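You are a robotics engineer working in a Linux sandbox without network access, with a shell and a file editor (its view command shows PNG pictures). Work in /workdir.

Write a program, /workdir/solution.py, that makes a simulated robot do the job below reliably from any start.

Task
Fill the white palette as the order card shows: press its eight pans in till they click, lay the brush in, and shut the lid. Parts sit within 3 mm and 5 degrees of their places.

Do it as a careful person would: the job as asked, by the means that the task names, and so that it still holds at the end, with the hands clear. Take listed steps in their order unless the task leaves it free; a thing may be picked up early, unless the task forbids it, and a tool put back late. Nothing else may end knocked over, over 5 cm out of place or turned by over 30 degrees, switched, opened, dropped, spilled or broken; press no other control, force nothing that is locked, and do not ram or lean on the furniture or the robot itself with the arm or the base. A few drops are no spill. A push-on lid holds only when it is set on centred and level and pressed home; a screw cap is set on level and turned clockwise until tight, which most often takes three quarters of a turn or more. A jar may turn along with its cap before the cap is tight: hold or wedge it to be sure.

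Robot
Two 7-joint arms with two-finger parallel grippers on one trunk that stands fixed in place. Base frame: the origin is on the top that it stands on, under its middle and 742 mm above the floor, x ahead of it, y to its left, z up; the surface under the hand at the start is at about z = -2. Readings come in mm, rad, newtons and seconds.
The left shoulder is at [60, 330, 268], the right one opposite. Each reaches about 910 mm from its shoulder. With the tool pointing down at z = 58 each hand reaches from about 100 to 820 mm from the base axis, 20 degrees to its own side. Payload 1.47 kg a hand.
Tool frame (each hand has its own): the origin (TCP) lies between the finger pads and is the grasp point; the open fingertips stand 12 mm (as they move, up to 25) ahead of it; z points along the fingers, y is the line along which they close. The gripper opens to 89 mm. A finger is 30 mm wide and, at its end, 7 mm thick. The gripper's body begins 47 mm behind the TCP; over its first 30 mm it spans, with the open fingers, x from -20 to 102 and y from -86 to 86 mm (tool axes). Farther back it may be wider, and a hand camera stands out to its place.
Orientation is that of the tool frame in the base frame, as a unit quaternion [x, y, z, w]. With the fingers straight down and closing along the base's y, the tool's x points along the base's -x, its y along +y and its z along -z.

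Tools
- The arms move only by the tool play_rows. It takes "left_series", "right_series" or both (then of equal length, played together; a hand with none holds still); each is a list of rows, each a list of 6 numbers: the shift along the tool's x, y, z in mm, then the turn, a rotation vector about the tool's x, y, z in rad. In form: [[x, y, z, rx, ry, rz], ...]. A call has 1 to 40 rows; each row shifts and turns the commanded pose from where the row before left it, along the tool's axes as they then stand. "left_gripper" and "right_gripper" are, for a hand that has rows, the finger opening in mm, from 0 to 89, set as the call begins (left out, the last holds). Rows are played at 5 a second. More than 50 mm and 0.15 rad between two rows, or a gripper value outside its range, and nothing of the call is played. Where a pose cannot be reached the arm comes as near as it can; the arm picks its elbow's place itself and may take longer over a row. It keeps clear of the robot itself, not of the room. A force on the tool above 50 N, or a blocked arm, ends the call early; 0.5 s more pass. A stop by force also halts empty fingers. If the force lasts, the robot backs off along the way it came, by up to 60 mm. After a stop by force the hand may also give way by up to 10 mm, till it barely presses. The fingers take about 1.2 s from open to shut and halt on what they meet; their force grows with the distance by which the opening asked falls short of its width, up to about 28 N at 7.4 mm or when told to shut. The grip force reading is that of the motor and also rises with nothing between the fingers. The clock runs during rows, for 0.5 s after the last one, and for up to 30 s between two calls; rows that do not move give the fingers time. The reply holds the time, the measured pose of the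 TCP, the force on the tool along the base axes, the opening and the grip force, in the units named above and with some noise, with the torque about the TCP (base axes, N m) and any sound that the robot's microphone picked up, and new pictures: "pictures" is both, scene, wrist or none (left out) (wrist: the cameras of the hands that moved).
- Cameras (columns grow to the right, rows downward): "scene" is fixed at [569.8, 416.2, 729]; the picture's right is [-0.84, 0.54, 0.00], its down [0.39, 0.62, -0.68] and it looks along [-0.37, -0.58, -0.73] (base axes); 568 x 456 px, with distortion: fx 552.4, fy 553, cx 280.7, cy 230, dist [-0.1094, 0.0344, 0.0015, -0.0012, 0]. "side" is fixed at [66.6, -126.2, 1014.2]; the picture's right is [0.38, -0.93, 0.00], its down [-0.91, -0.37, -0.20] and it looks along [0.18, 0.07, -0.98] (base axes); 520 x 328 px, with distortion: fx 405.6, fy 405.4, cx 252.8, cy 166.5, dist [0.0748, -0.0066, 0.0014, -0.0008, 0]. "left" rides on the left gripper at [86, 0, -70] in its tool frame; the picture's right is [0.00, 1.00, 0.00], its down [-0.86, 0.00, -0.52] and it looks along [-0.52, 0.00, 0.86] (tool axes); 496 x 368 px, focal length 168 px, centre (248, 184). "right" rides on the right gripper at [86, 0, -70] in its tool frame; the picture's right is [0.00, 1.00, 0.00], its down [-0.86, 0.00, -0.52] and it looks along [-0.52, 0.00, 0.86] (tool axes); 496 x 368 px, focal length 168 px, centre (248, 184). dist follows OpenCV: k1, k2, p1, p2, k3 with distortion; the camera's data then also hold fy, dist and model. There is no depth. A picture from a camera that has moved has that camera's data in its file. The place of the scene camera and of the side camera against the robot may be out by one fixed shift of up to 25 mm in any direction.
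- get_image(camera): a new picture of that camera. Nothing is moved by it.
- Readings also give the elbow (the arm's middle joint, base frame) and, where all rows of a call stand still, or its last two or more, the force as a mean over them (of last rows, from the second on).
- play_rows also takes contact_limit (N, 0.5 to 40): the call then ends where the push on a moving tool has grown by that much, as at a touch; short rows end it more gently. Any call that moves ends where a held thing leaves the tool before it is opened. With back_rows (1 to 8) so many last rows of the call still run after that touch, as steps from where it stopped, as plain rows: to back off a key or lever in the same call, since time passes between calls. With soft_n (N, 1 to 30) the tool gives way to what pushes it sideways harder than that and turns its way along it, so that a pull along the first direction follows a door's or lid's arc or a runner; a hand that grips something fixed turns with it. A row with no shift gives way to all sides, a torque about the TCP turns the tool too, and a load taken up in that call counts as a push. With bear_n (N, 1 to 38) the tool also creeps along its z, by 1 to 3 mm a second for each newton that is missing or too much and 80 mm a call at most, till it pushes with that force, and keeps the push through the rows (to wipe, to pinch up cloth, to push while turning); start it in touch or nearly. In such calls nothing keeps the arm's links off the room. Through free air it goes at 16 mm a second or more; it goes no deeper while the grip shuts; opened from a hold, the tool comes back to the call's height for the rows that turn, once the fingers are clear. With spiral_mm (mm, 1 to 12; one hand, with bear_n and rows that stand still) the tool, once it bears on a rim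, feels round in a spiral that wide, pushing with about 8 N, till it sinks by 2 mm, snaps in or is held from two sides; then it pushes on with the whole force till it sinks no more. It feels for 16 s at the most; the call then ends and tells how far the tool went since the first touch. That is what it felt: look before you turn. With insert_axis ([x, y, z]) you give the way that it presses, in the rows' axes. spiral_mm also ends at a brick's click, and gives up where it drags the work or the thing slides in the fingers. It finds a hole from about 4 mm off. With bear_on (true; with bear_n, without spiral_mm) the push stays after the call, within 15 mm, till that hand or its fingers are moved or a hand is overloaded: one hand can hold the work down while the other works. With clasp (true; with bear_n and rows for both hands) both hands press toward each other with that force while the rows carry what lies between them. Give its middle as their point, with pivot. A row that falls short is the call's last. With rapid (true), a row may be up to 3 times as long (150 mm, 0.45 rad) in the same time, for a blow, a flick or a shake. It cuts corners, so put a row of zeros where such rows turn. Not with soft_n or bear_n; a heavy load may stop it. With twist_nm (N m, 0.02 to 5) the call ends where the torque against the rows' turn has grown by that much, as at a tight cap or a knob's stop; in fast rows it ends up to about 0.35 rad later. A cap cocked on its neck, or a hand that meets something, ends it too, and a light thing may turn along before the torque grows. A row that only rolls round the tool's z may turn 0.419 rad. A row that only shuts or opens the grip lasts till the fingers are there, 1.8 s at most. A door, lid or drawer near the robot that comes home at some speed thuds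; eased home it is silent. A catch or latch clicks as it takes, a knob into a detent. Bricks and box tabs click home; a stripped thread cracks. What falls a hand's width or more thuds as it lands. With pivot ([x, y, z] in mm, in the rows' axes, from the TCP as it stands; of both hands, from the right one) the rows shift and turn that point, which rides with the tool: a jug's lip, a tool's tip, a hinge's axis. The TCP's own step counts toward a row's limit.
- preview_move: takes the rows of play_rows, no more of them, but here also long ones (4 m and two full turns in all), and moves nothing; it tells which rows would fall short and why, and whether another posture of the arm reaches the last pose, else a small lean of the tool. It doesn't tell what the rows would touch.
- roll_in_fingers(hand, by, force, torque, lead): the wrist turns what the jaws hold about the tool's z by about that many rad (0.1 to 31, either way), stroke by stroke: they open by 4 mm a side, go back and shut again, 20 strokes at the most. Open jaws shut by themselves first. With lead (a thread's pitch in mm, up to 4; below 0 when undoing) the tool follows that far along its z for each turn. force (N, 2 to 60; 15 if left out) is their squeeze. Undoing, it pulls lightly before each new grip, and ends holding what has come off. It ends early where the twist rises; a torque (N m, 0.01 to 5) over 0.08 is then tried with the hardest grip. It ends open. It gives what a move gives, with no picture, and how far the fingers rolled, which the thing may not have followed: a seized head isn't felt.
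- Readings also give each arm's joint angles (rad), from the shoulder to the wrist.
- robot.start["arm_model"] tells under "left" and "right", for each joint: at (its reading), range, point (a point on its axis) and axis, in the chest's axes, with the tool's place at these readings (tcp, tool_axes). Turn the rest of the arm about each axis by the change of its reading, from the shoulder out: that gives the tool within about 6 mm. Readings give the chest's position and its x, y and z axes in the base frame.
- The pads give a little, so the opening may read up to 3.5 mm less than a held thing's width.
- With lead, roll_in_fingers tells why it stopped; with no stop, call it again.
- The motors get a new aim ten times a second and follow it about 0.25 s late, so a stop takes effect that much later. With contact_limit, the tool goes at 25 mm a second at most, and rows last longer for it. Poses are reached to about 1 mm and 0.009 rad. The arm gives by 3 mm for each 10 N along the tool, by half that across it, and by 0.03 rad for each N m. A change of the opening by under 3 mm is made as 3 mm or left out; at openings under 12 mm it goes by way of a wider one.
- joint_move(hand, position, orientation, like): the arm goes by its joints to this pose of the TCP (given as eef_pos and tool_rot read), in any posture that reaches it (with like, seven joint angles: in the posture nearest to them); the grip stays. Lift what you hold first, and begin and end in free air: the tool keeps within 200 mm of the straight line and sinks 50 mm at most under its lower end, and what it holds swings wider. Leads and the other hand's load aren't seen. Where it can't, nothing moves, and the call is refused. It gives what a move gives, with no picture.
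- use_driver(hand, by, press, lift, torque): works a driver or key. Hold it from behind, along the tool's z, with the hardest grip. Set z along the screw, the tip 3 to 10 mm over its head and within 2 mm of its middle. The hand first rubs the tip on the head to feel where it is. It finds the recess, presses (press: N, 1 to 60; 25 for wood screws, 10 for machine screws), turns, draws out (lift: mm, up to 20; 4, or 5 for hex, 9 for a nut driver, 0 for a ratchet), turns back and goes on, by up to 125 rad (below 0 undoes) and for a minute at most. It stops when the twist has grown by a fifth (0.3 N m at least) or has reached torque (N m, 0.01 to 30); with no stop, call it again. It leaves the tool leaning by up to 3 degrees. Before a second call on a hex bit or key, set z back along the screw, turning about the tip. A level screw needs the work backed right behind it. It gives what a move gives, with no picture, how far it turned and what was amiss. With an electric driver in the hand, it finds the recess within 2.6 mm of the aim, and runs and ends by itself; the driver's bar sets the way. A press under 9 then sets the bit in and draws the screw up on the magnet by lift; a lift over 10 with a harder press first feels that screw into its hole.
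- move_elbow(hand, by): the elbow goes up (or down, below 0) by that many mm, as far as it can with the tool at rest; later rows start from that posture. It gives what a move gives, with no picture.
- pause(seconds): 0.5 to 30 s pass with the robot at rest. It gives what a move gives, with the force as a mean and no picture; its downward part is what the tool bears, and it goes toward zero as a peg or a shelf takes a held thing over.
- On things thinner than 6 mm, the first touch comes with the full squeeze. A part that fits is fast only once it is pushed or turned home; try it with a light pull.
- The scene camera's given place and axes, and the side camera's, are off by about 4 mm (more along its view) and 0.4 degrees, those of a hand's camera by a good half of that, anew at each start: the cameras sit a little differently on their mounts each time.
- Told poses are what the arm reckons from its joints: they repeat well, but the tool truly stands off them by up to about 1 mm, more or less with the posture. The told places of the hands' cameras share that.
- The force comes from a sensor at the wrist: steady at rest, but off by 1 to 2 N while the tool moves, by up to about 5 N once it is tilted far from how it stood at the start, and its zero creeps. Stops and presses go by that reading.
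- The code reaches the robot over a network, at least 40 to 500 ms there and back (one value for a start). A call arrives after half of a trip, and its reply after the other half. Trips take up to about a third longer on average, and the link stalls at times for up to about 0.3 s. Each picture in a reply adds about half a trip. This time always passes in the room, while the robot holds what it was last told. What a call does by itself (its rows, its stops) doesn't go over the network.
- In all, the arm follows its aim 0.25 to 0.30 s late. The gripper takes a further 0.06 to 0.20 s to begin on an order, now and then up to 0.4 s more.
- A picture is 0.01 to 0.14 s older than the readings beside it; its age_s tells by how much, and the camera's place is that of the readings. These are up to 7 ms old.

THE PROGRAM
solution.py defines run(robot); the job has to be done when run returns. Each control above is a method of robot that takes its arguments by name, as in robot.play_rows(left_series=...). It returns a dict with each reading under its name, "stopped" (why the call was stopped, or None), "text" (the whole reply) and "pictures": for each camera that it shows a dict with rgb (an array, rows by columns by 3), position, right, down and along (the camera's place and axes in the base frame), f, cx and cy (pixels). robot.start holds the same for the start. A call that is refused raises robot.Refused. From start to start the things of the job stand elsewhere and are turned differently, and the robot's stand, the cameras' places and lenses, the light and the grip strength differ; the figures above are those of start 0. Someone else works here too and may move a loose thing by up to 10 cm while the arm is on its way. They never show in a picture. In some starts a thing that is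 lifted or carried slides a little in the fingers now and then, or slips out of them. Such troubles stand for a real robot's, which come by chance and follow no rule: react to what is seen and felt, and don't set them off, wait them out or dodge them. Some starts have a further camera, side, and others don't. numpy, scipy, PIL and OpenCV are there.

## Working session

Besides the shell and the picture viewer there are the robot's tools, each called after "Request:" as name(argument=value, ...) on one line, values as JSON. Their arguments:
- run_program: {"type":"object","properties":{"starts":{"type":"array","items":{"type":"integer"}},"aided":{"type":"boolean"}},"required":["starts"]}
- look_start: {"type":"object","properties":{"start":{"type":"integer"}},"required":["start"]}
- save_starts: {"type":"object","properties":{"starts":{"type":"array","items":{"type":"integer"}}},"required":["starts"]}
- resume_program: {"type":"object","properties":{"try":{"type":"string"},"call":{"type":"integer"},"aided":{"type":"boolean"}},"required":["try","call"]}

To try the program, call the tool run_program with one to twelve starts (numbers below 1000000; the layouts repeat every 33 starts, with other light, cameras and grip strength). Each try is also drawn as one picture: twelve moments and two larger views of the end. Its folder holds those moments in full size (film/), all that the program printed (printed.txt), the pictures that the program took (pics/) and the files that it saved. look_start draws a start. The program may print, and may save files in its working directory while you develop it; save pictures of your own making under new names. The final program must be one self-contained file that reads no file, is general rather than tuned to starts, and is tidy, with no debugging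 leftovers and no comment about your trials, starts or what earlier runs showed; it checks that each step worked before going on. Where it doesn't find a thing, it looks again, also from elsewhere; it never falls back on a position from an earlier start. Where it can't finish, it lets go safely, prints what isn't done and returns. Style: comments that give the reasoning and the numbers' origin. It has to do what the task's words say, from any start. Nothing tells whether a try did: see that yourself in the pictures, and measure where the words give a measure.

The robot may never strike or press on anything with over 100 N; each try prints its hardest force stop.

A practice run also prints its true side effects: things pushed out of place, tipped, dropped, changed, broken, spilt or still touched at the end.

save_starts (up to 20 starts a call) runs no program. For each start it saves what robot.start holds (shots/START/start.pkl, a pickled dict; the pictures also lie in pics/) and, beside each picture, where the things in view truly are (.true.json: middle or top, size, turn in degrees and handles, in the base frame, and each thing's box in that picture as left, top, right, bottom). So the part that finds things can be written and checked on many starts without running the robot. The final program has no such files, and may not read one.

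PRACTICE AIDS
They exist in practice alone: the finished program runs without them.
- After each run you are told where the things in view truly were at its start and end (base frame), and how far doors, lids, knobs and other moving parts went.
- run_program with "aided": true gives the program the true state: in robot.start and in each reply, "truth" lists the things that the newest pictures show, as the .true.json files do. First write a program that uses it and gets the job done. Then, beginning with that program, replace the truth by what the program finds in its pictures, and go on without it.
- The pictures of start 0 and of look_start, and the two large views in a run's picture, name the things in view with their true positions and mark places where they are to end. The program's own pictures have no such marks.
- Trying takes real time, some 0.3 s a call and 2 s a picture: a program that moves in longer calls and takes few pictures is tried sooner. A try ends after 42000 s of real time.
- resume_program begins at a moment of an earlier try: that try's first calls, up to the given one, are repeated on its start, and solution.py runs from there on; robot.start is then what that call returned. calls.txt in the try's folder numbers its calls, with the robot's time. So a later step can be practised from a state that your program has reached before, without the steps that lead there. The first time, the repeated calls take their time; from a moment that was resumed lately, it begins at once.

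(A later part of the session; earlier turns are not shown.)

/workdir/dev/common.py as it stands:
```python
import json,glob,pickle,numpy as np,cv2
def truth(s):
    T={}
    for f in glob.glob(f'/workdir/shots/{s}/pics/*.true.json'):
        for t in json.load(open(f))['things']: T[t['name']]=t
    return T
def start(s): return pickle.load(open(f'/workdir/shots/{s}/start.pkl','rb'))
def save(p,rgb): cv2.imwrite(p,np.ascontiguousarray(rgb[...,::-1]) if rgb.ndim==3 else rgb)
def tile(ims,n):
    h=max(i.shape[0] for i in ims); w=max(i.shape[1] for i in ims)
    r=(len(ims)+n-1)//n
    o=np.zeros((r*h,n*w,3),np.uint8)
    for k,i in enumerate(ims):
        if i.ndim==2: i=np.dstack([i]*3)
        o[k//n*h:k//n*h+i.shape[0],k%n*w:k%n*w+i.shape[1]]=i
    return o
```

View /workdir/tmp/g0.png

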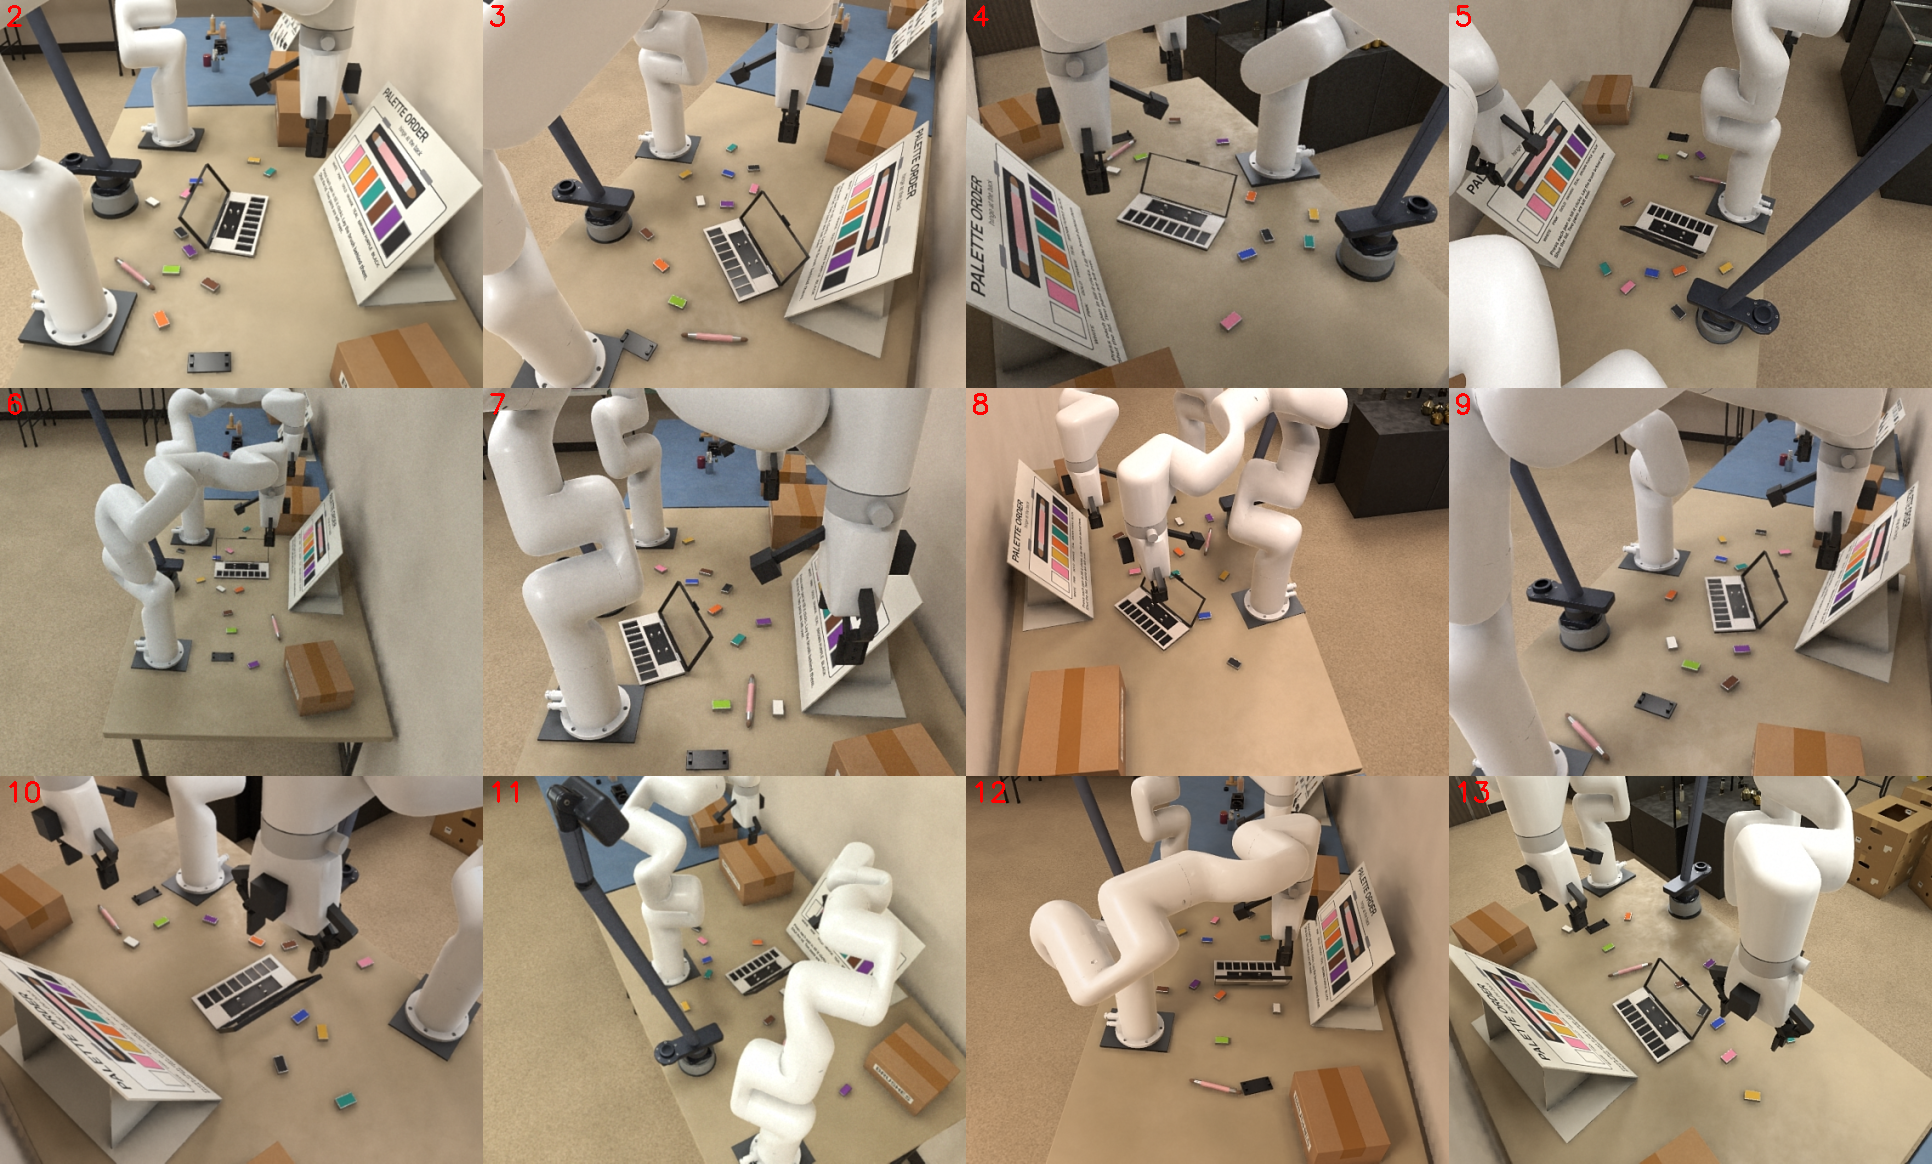

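View /workdir/tmp/g1.png

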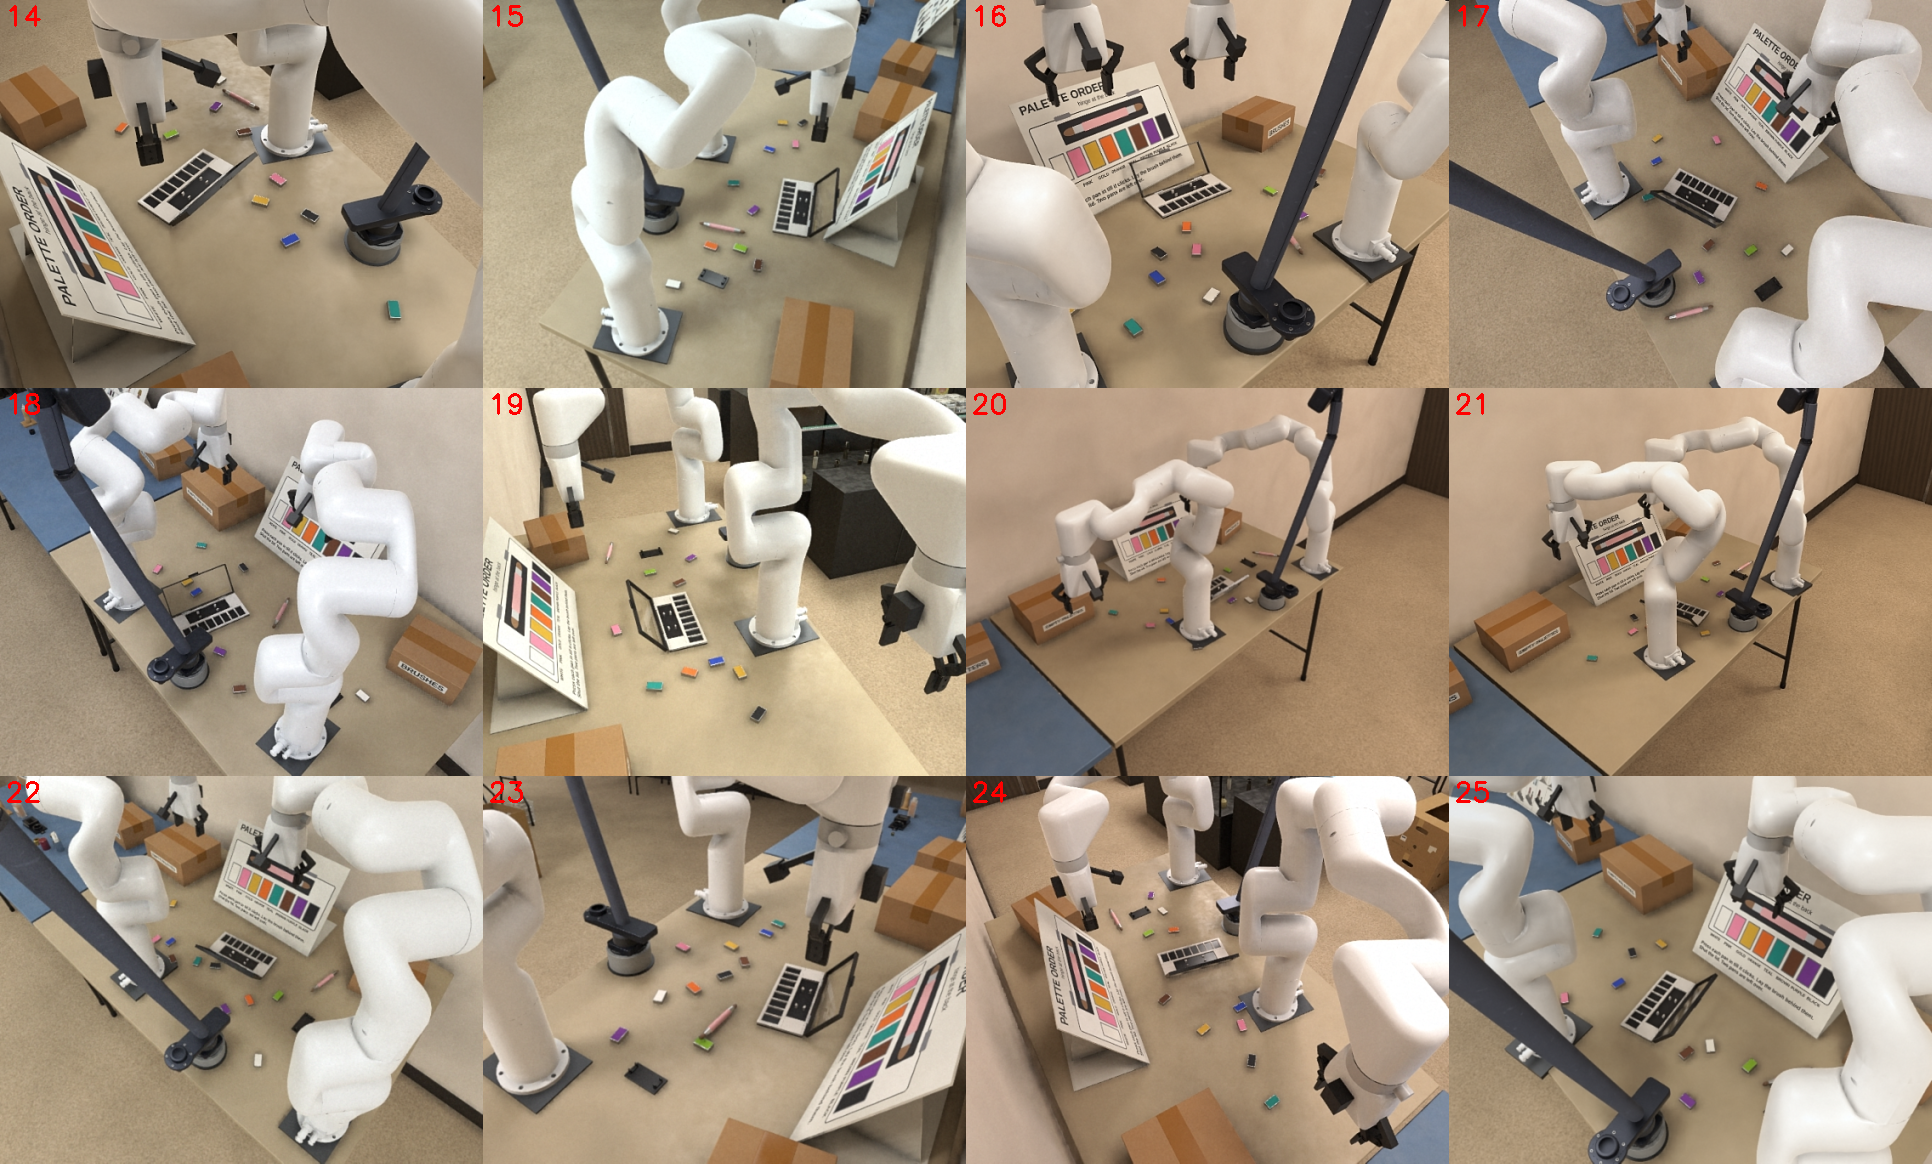

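View /workdir/tmp/g2.png

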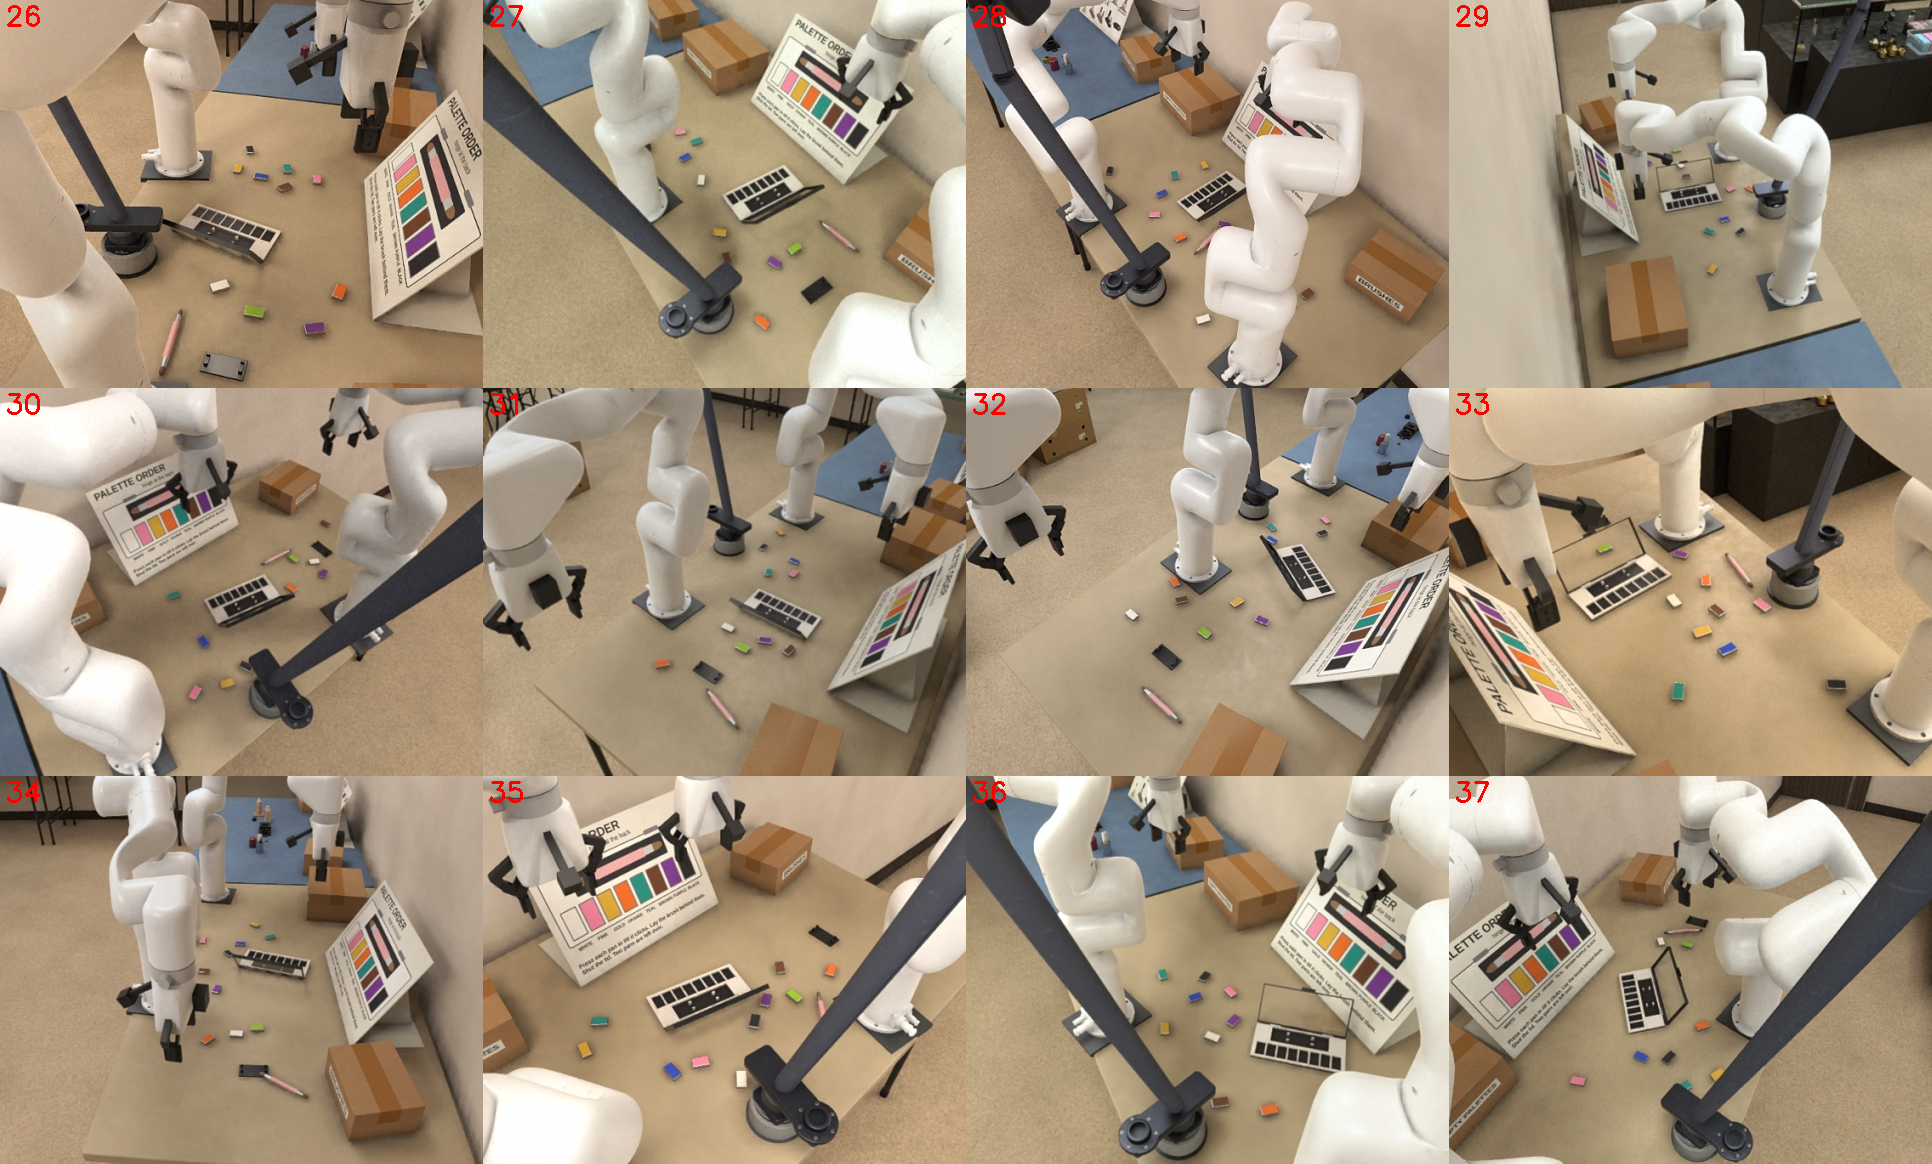

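```bash
cd /workdir/dev; cat > maps.py <<'E'
from common import *
COL=dict(white=(255,255,255),pink=(255,130,180),gold=(220,170,40),orange=(255,110,30),teal=(20,140,130),brown=(110,55,35),purple=(120,50,150),black=(0,0,0),blue=(40,70,200),green=(140,200,40))
def m(s):
    T=truth(s)
    if s+33<40: T={**truth(s+33),**T}
    k=.33;W,H=int(1440*k),int(800*k)
    im=np.full((H,W,3),(190,175,140),np.uint8)
    P=lambda x,y:(int((720-y)*k),int((700-x)*k))
    def rect(c,sz,yaw,col,th=-1):
        a=np.radians(yaw);u=np.array([np.cos(a),np.sin(a)]);v=np.array([-u[1],u[0]])
        pts=np.array([P(*(np.array(c[:2])+i*u*sz[0]/2+j*v*sz[1]/2)) for i,j in((1,1),(1,-1),(-1,-1),(-1,1))])
        cv2.fillPoly(im,[pts],col) if th<0 else cv2.polylines(im,[pts],True,col,th)
    for y in(330,-330): cv2.circle(im,P(60,y),int(63*k),(240,240,240),-1); rect((60,y),(150,150),0,(60,60,60),1)
    cv2.circle(im,P(0,0),int(45*k),(60,60,60),-1)
    for n,t in T.items():
        if 'size' not in t: continue
        col=COL[n.split()[0]] if 'eyesh' in n else {'refill palette':(230,230,230),'double brush':(255,0,0),'brush stand':(70,70,70),'order card':(210,210,200)}.get(n,(170,110,60))
        rect(t['centre'],t['size'],t['yaw'],col)
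    l=T['refill palette lid'];p=T['refill palette']
    rect((np.array(l['pivot'])+l['handles'][0])/2,(206,62),p['yaw'],(0,0,255),1)
    cv2.putText(im,str(s),(5,25),0,.9,(255,0,0),2); im[0]=0; im[:,0]=0
    return im
save('../tmp/m0.png',tile([m(s) for s in range(16)],4))
save('../tmp/m1.png',tile([m(s) for s in range(16,33)],4))
for s in range(40):
    T=truth(s)
    z=T['refill palette']['foot_top_z'][0]
    print(s,z,T['refill palette lid']['now'],[(n,t['tilt'],t['foot_top_z']) for n,t in T.items() if t.get('tilt') or ('foot_top_z' in t and abs(t['foot_top_z'][0]-z)>1)], sum('eyesh' in n for n in T))
E
python3 maps.py
```

```text
0 -2.0 125.8 [] 10
1 -6.0 125.8 [('double brush', 15, [-9.0, 10.0])] 10
2 -10.0 125.8 [('double brush', 1, [-10.0, 2.0])] 9
3 -4.0 125.8 [] 10
4 -9.0 125.8 [('double brush', 6, [-9.0, 4.0])] 10
5 -6.0 125.8 [] 9
6 -5.0 125.8 [] 9
7 -4.0 125.8 [] 10
8 -2.0 125.8 [] 10
9 -3.0 125.8 [] 10
10 -4.0 125.8 [] 10
11 -1.0 125.8 [('double brush', 15, [8.0, 22.0])] 10
12 -6.0 125.8 [('double brush', 45, [-9.0, 8.0])] 10
13 -9.0 125.8 [] 10
14 -1.0 125.8 [] 9
15 -5.0 125.8 [] 10
16 -9.0 125.8 [] 10
17 -7.0 125.8 [] 10
18 -1.0 125.8 [] 10
19 -3.0 125.8 [] 9
20 -1.0 125.8 [] 9
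21 -1.0 125.8 [('double brush', 6, [-3.0, 14.0])] 10
22 -9.0 125.8 [] 10
23 -3.0 125.8 [('double brush', 5, [-5.0, 18.0])] 10
24 -3.0 125.8 [] 9
25 -4.0 125.8 [] 10
26 -6.0 125.8 [] 10
27 -1.0 125.8 [] 9
28 -6.0 125.8 [('double brush', 20, [-9.0, 16.0])] 10
29 -2.0 125.8 [('double brush', 13, [-4.0, 18.0])] 10
30 -6.0 125.8 [] 10
31 -5.0 125.8 [] 9
32 -6.0 125.8 [] 10
33 -7.0 125.8 [] 9
34 -5.0 125.8 [('double brush', 15, [-7.0, 12.0])] 10
35 -1.0 125.8 [('double brush', 1, [-1.0, 11.0])] 10
36 -7.0 125.8 [] 9
37 -5.0 125.8 [('double brush', 6, [-6.0, 7.0])] 10
38 -3.0 125.8 [] 9
39 -4.0 125.8 [] 10
```

View /workdir/tmp/m0.png

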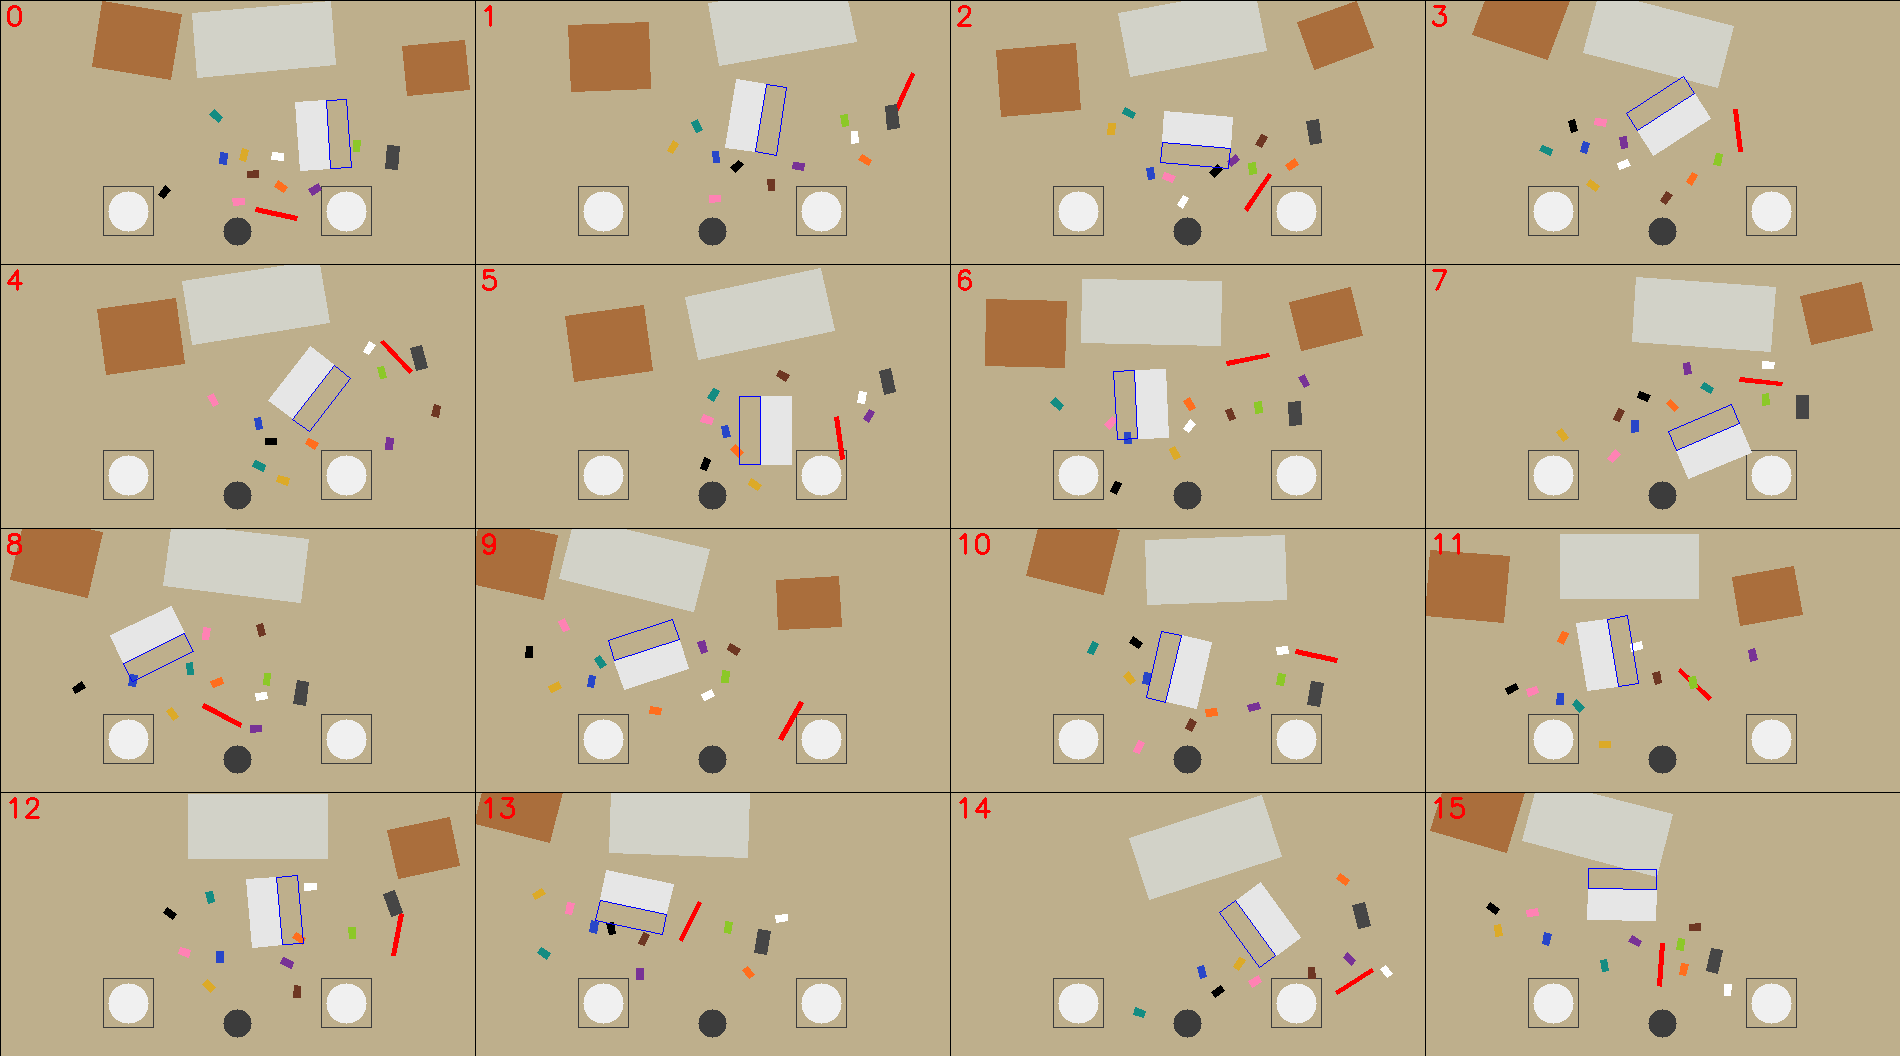

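View /workdir/tmp/m1.png

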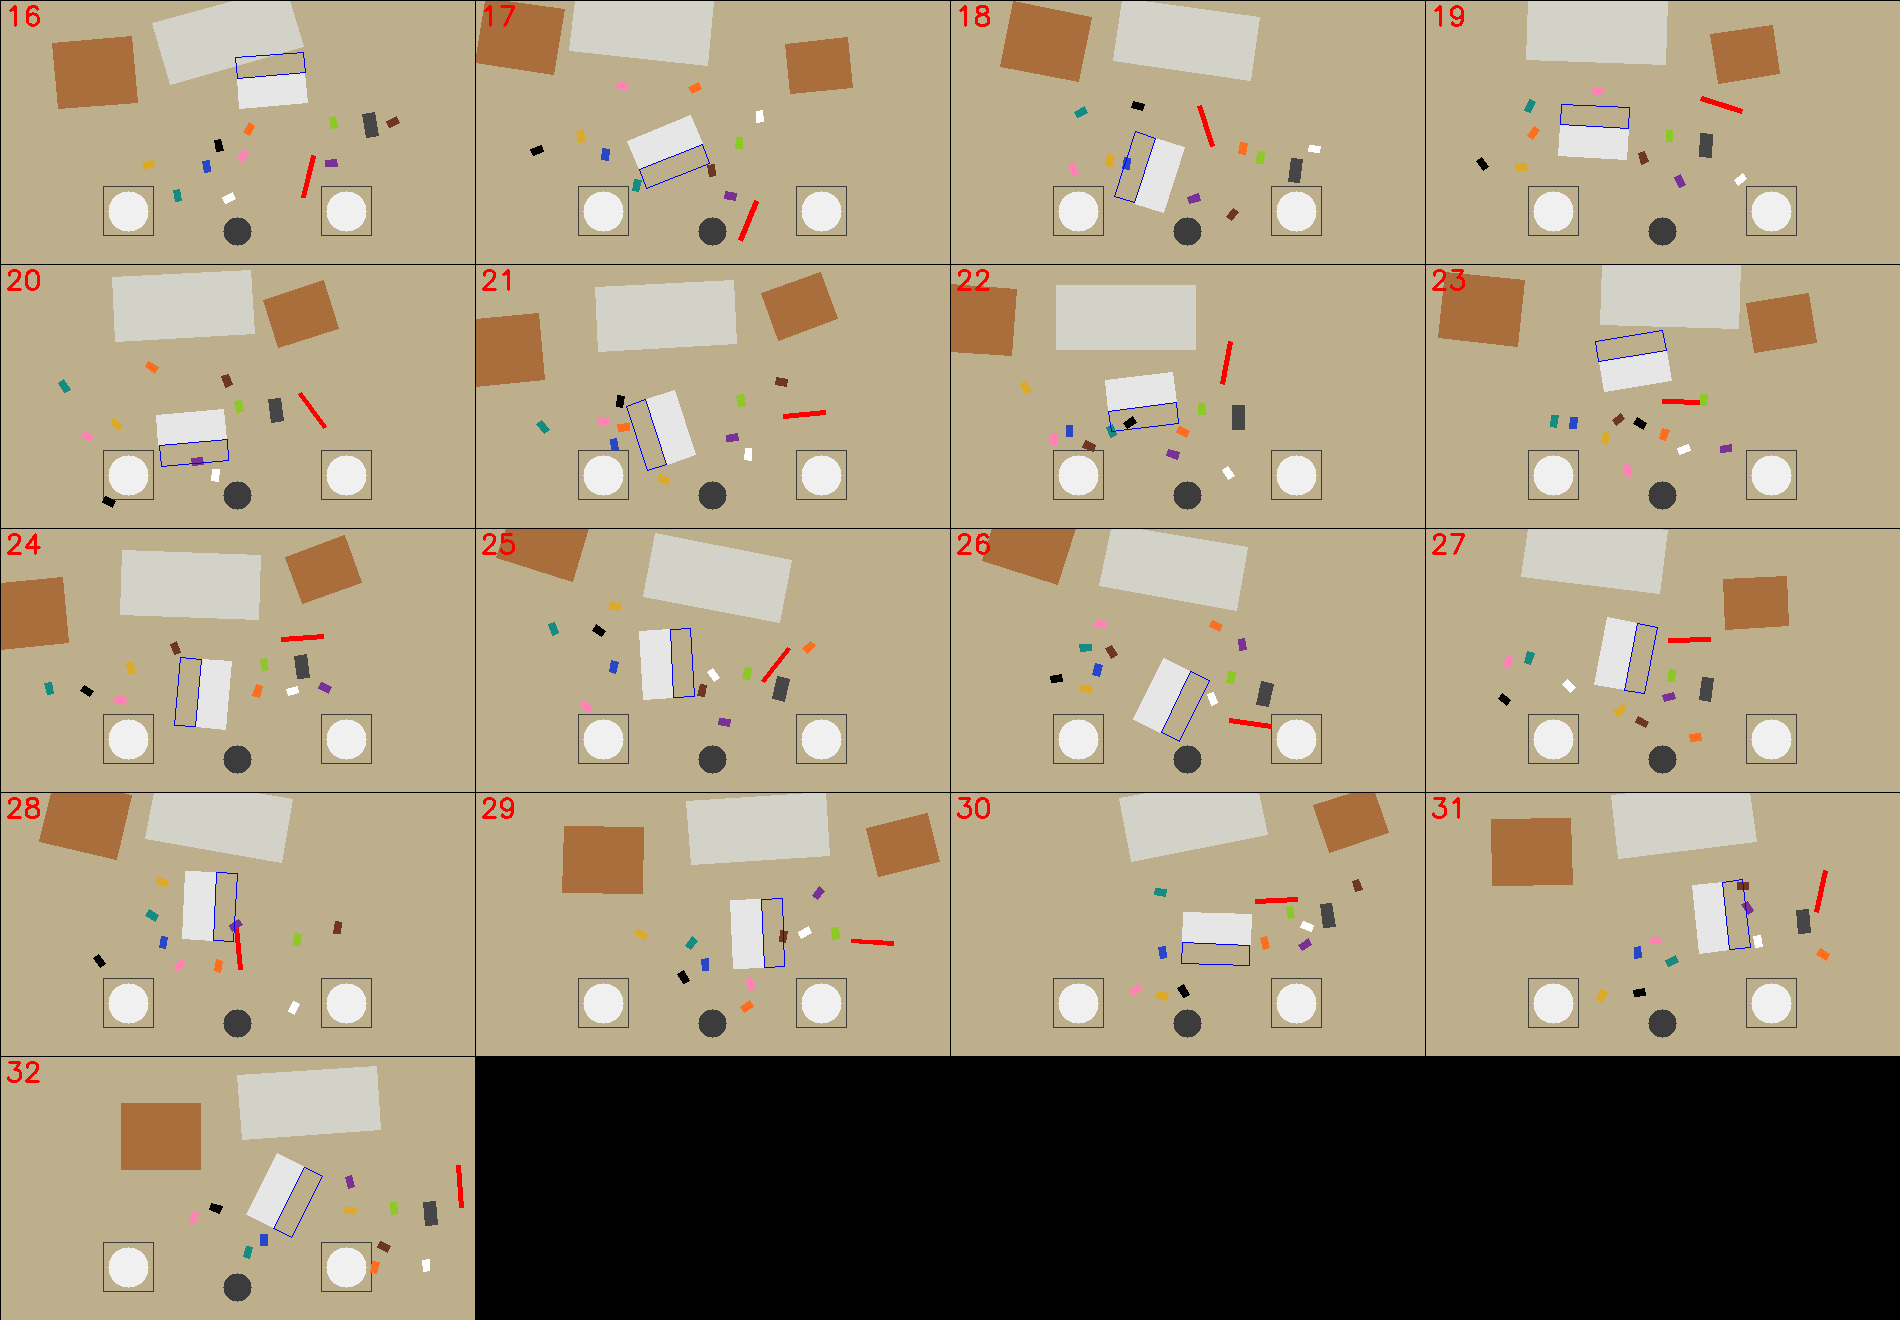

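```bash
cd /workdir; cat > dev/xbase.py <<'E'
import numpy as np, cv2, pickle, time, os
from scipy.spatial.transform import Rotation as Rot
def down(yaw):
    # tool x points along heading yaw
    c,s=np.cos(yaw),np.sin(yaw)
    return np.array([[c,s,0],[s,-c,0],[0,0,-1.]])
class X:
    def __init__(s,robot):
        s.r=robot; s.last=robot.start; s.T={}; s.n=0; s.shots=[]; s.upd(robot.start)
    def upd(s,r):
        if 'left_eef_pos' in r: s.last=r
        t=r.get('truth')
        if t:
            if isinstance(t,dict): t=t.get('things',[])
            for x in t: s.T[x['name']]=x
        return r
    def pose(s,h): return np.array(s.last[h+'_eef_pos']),Rot.from_quat(s.last[h+'_tool_rot']).as_matrix()
    def rows(s,h,p,R,step=45,rstep=.14):
        p0,R0=s.pose(h)
        if R is None: R=R0
        p=np.array(p,float); rv=Rot.from_matrix(R0.T@R).as_rotvec()
        n=int(max(1,np.ceil(np.linalg.norm(p-p0)/step),np.ceil(np.linalg.norm(rv)/rstep)))
        return [[*map(float,(R0@Rot.from_rotvec(rv*i/n).as_matrix()).T@(p-p0)/n),*map(float,rv/n)] for i in range(n)]
    def go(s,h,p,R=None,g=None,step=45,still=0,show=True,**k):
        rows=s.rows(h,p,R,step)+[[0]*6]*still
        if g is not None: k[h+'_gripper']=g
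        for i in range(0,len(rows),40):
            r=s.upd(s.r.play_rows(**{h+'_series':rows[i:i+40]},**k))
            if r['stopped']: break
        if show: s.show(h,r,'go %s'%np.round(p,1))
        return r
    def play(s,h,rows,g=None,tag='',**k):
        if g is not None: k[h+'_gripper']=g
        r=s.upd(s.r.play_rows(**{h+'_series':rows},**k)); s.show(h,r,tag); return r
    def show(s,h,r,tag):
        known=('time','left_','right_','chest','truth')
        extra=[l for l in r['text'].split('\n') if not l.startswith(known)]
        print(tag,'t',r['time'],r[h+'_eef_pos'],'F',r[h+'_ft_force'],'w',r[h+'_gripper_width'],r[h+'_grip_force'],r['stopped'],[e[:300] for e in extra])
    def pic(s,c):
        r=s.upd(s.r.get_image(camera=c)); p=dict(r['pictures'][c]); p['cam']=c
        p['state']={k:v for k,v in s.last.items() if k.startswith(('left_','right_'))}; p['truth']=dict(s.T)
        s.shots.append(p); return r
    def dump(s): pickle.dump(s.shots,open('shots.pkl','wb'))
E
cat dev/xbase.py - > solution.py <<'E'
def run(robot):
    x=X(robot); print(os.getcwd(), type(robot.start.get('truth')), str(robot.start.get('truth'))[:600])
    pal=x.T['refill palette']; c=np.array(pal['centre']); a=np.radians(pal['yaw']); z0=pal['foot_top_z'][0]
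    u=np.array([np.cos(a),np.sin(a),0]); v=np.array([-u[1],u[0],0]); Z=np.array([0,0,1.]); c[2]=z0
    t=time.time()
    r=x.go('left',[330,330,300],down(np.pi)); print(r['text']); print({k:v for k,v in r.items() if k not in('text','truth')})
    h='right'
    print(robot.preview_move(right_series=x.rows(h,c+Z*120,down(a-np.pi/2))))
    print(robot.preview_move(right_series=x.rows(h,[60,0,10],down(np.pi),step=200,rstep=1)))
    print(robot.preview_move(right_series=x.rows(h,[140,-330,10],down(np.pi),step=200,rstep=1)))
    x.go(h,c+Z*150,down(a-np.pi/2)); r=x.pic(h); print({k:v for k,v in r.items() if k not in('pictures','truth')})
    x.go(h,c+Z*70+v*30); x.pic(h)
    x.go(h,c+Z*45+v*10); x.pic(h)
    x.go(h,c+Z*40-v*20,g=45,still=5); x.pic(h); x.pic('scene');x.pic('side')
    x.go(h,c+Z*40-v*20+u*80); x.pic(h)
    x.go(h,c+Z*130); x.go(h,c+Z*130,down(a)); x.go(h,c+Z*40-v*20); x.pic(h); x.pic('scene')
    x.go(h,c+Z*40-v*20+u*70); x.pic(h)
    x.go(h,c+Z*130)
    # fingertip length against the opening
    p=np.array([330,-80,z0+45.]); x.go(h,p+Z*80); x.go(h,p)
    for g in(89,70,50,40,34,28,20,12,0):
        x.go(h,p-Z*12,g=g,still=8,show=False)
        x.go(h,p-Z*40,step=1.5,contact_limit=3)
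        x.play(h,[[0]*6]*2)
        x.go(h,p,show=False); x.pic(h)
    print('real',time.time()-t)
    x.dump()
E
```

```text
(no output)
```

Request:
run_program(starts=[0], aided=true)

```text
start 0: the program ran to its end; ended at 409 s after 107 calls; force stops 0; side effects: none; picture: runs/003_start0/film.png
truly, at the start (base frame, mm): refill palette middle [289.0, -228.0, 4.0], turned -176.0 degrees; double brush middle [52.0, -118.0, 4.0], turned 77.0 degrees; white eyeshadow pan middle [226.0, -122.0, 3.0], turned -5.0 degrees; pink eyeshadow pan middle [88.0, -3.0, 3.0], turned 3.0 degrees; gold eyeshadow pan middle [231.0, -19.0, 3.0], turned 76.0 degrees; orange eyeshadow pan middle [134.0, -131.0, 3.0], turned 146.0 degrees; teal eyeshadow pan middle [348.0, 65.0, 3.0], turned -42.0 degrees; brown eyeshadow pan middle [172.0, -47.0, 3.0], turned 2.0 degrees; purple eyeshadow pan middle [126.0, -236.0, 3.0], turned 33.0 degrees; black eyeshadow pan middle [117.0, 221.0, 3.0], turned 49.0 degrees; carton of brushes middle [494.0, -601.0, 43.0], turned -84.0 degrees; order card middle [581.0, -80.0, 131.0], turned -85.0 degrees; brush stand middle [223.0, -469.0, 6.0], turned -5.0 degrees; refill palette lid middle [295.0, -309.0, 41.0], turned to 125.8 degrees (shut 0.0, open 135.0); green eyeshadow pan middle [257.0, -361.0, 3.0], turned -93.0 degrees; blue eyeshadow pan middle [220.0, 43.0, 3.0], turned -96.0 degrees
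truly, at the end (base frame, mm): refill palette middle [289.0, -228.0, 4.0], turned -176.0 degrees; double brush middle [52.0, -118.0, 4.0], turned 77.0 degrees; white eyeshadow pan middle [226.0, -122.0, 3.0], turned -5.0 degrees; pink eyeshadow pan middle [88.0, -3.0, 3.0], turned 3.0 degrees; gold eyeshadow pan middle [231.0, -19.0, 3.0], turned 76.0 degrees; orange eyeshadow pan middle [134.0, -131.0, 3.0], turned 146.0 degrees; teal eyeshadow pan middle [348.0, 65.0, 3.0], turned -42.0 degrees; brown eyeshadow pan middle [172.0, -47.0, 3.0], turned 2.0 degrees; purple eyeshadow pan middle [126.0, -236.0, 3.0], turned 33.0 degrees; black eyeshadow pan middle [117.0, 221.0, 3.0], turned 49.0 degrees; refill palette lid middle [295.0, -309.0, 41.0], turned to 125.8 degrees (shut 0.0, open 135.0); green eyeshadow pan middle [257.0, -361.0, 3.0], turned -93.0 degrees; brush stand middle [223.0, -469.0, 6.0], turned -5.0 degrees; order card middle [581.0, -80.0, 131.0], turned -85.0 degrees; carton of empty palettes middle [577.0, 305.0, 53.0], turned -99.0 degrees; blue eyeshadow pan middle [220.0, 43.0, 3.0], turned -96.0 degrees
truly, parts that move: refill palette lid turns from 0 (shut) to 135 (open) degrees: 125.8 at the start, 125.8 to 125.8 on the way, 125.8 at the end
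, 0.0, 0.0] w 88.7 0.1 None ["right joints allow a turn about the tool's z of: [0.0, 0.0]"]
 t 63.6 [306.7, -292.1, 158.3] F [0.5, -0.2, 0.1] w 88.7 0.0 None ["right joints allow a turn about the tool's z of: [0.0, 0.0]"]
go [330. -80.   3.] t 105.5 [306.7, -292.0, 158.3] F [0.5, -0.1, 0.0] w 70.1 0.1 None ["right joints allow a turn about the tool's z of: [0.0, 0.0]"]
 t 106.7 [306.7, -292.0, 158.3] F [0.6, 0.0, 0.0] w 70.1 0.1 None ["right joints allow a turn about the tool's z of: [0.0, 0.0]"]
go [330. -80.   3.] t 148.8 [306.7, -292.0, 158.2] F [0.4, -0.1, -0.1] w 49.9 0.2 None ["right joints allow a turn about the tool's z of: [0.0, 0.0]"]
 t 150.0 [306.7, -292.0, 158.2] F [0.4, -0.1, -0.1] w 49.9 0.2 None ["right joints allow a turn about the tool's z of: [0.0, 0.0]"]
go [330. -80.   3.] t 191.9 [306.7, -292.0, 158.2] F [0.5, -0.2, 0.1] w 40.0 0.2 None ["right joints allow a turn about the tool's z of: [0.0, 0.0]"]
 t 193.1 [306.7, -292.0, 158.2] F [0.5, -0.2, -0.1] w 40.0 0.1 None ["right joints allow a turn about the tool's z of: [0.0, 0.0]"]
go [330. -80.   3.] t 235.0 [306.7, -292.0, 158.2] F [0.3, -0.3, -0.1] w 34.1 0.1 None ["right joints allow a turn about the tool's z of: [0.0, 0.0]"]
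 t 236.1 [306.7, -292.0, 158.2] F [0.3, -0.4, 0.0] w 34.1 0.1 None ["right joints allow a turn about the tool's z of: [0.0, 0.0]"]
go [330. -80.   3.] t 278.1 [306.7, -292.0, 158.1] F [0.3, -0.3, -0.1] w 27.9 0.0 None ["right joints allow a turn about the tool's z of: [0.0, 0.0]"]
 t 279.3 [306.7, -292.0, 158.1] F [0.3, -0.3, -0.1] w 27.9 0.0 None ["right joints allow a turn about the tool's z of: [0.0, 0.0]"]
go [330. -80.   3.] t 321.1 [306.7, -292.0, 158.1] F [0.4, -0.5, -0.1] w 20.1 0.0 None ["right joints allow a turn about the tool's z of: [0.0, 0.0]"]
 t 322.3 [306.7, -292.0, 158.1] F [0.5, -0.4, 0.0] w 20.1 0.0 None ["right joints allow a turn about the tool's z of: [0.0, 0.0]"]
go [330. -80.   3.] t 364.1 [306.7, -292.0, 158.0] F [0.7, -0.3, 0.1] w 12.1 0.0 None ["right joints allow a turn about the tool's z of: [0.0, 0.0]"]
 t 365.3 [306.7, -292.0, 158.0] F [0.6, -0.4, 0.2] w 12.1 0.0 None ["right joints allow a turn about the tool's z of: [0.0, 0.0]"]
go [330. -80.   3.] t 406.6 [306.7, -292.0, 158.0] F [0.8, -0.4, 0.1] w 0.0 22.4 None ["right joints allow a turn about the tool's z of: [0.0, 0.0]"]
 t 407.8 [306.7, -292.0, 158.0] F [0.7, -0.5, 0.1] w 0.0 22.6 None ["right joints allow a turn about the tool's z of: [0.0, 0.0]"]
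real 240.90779280662537
```

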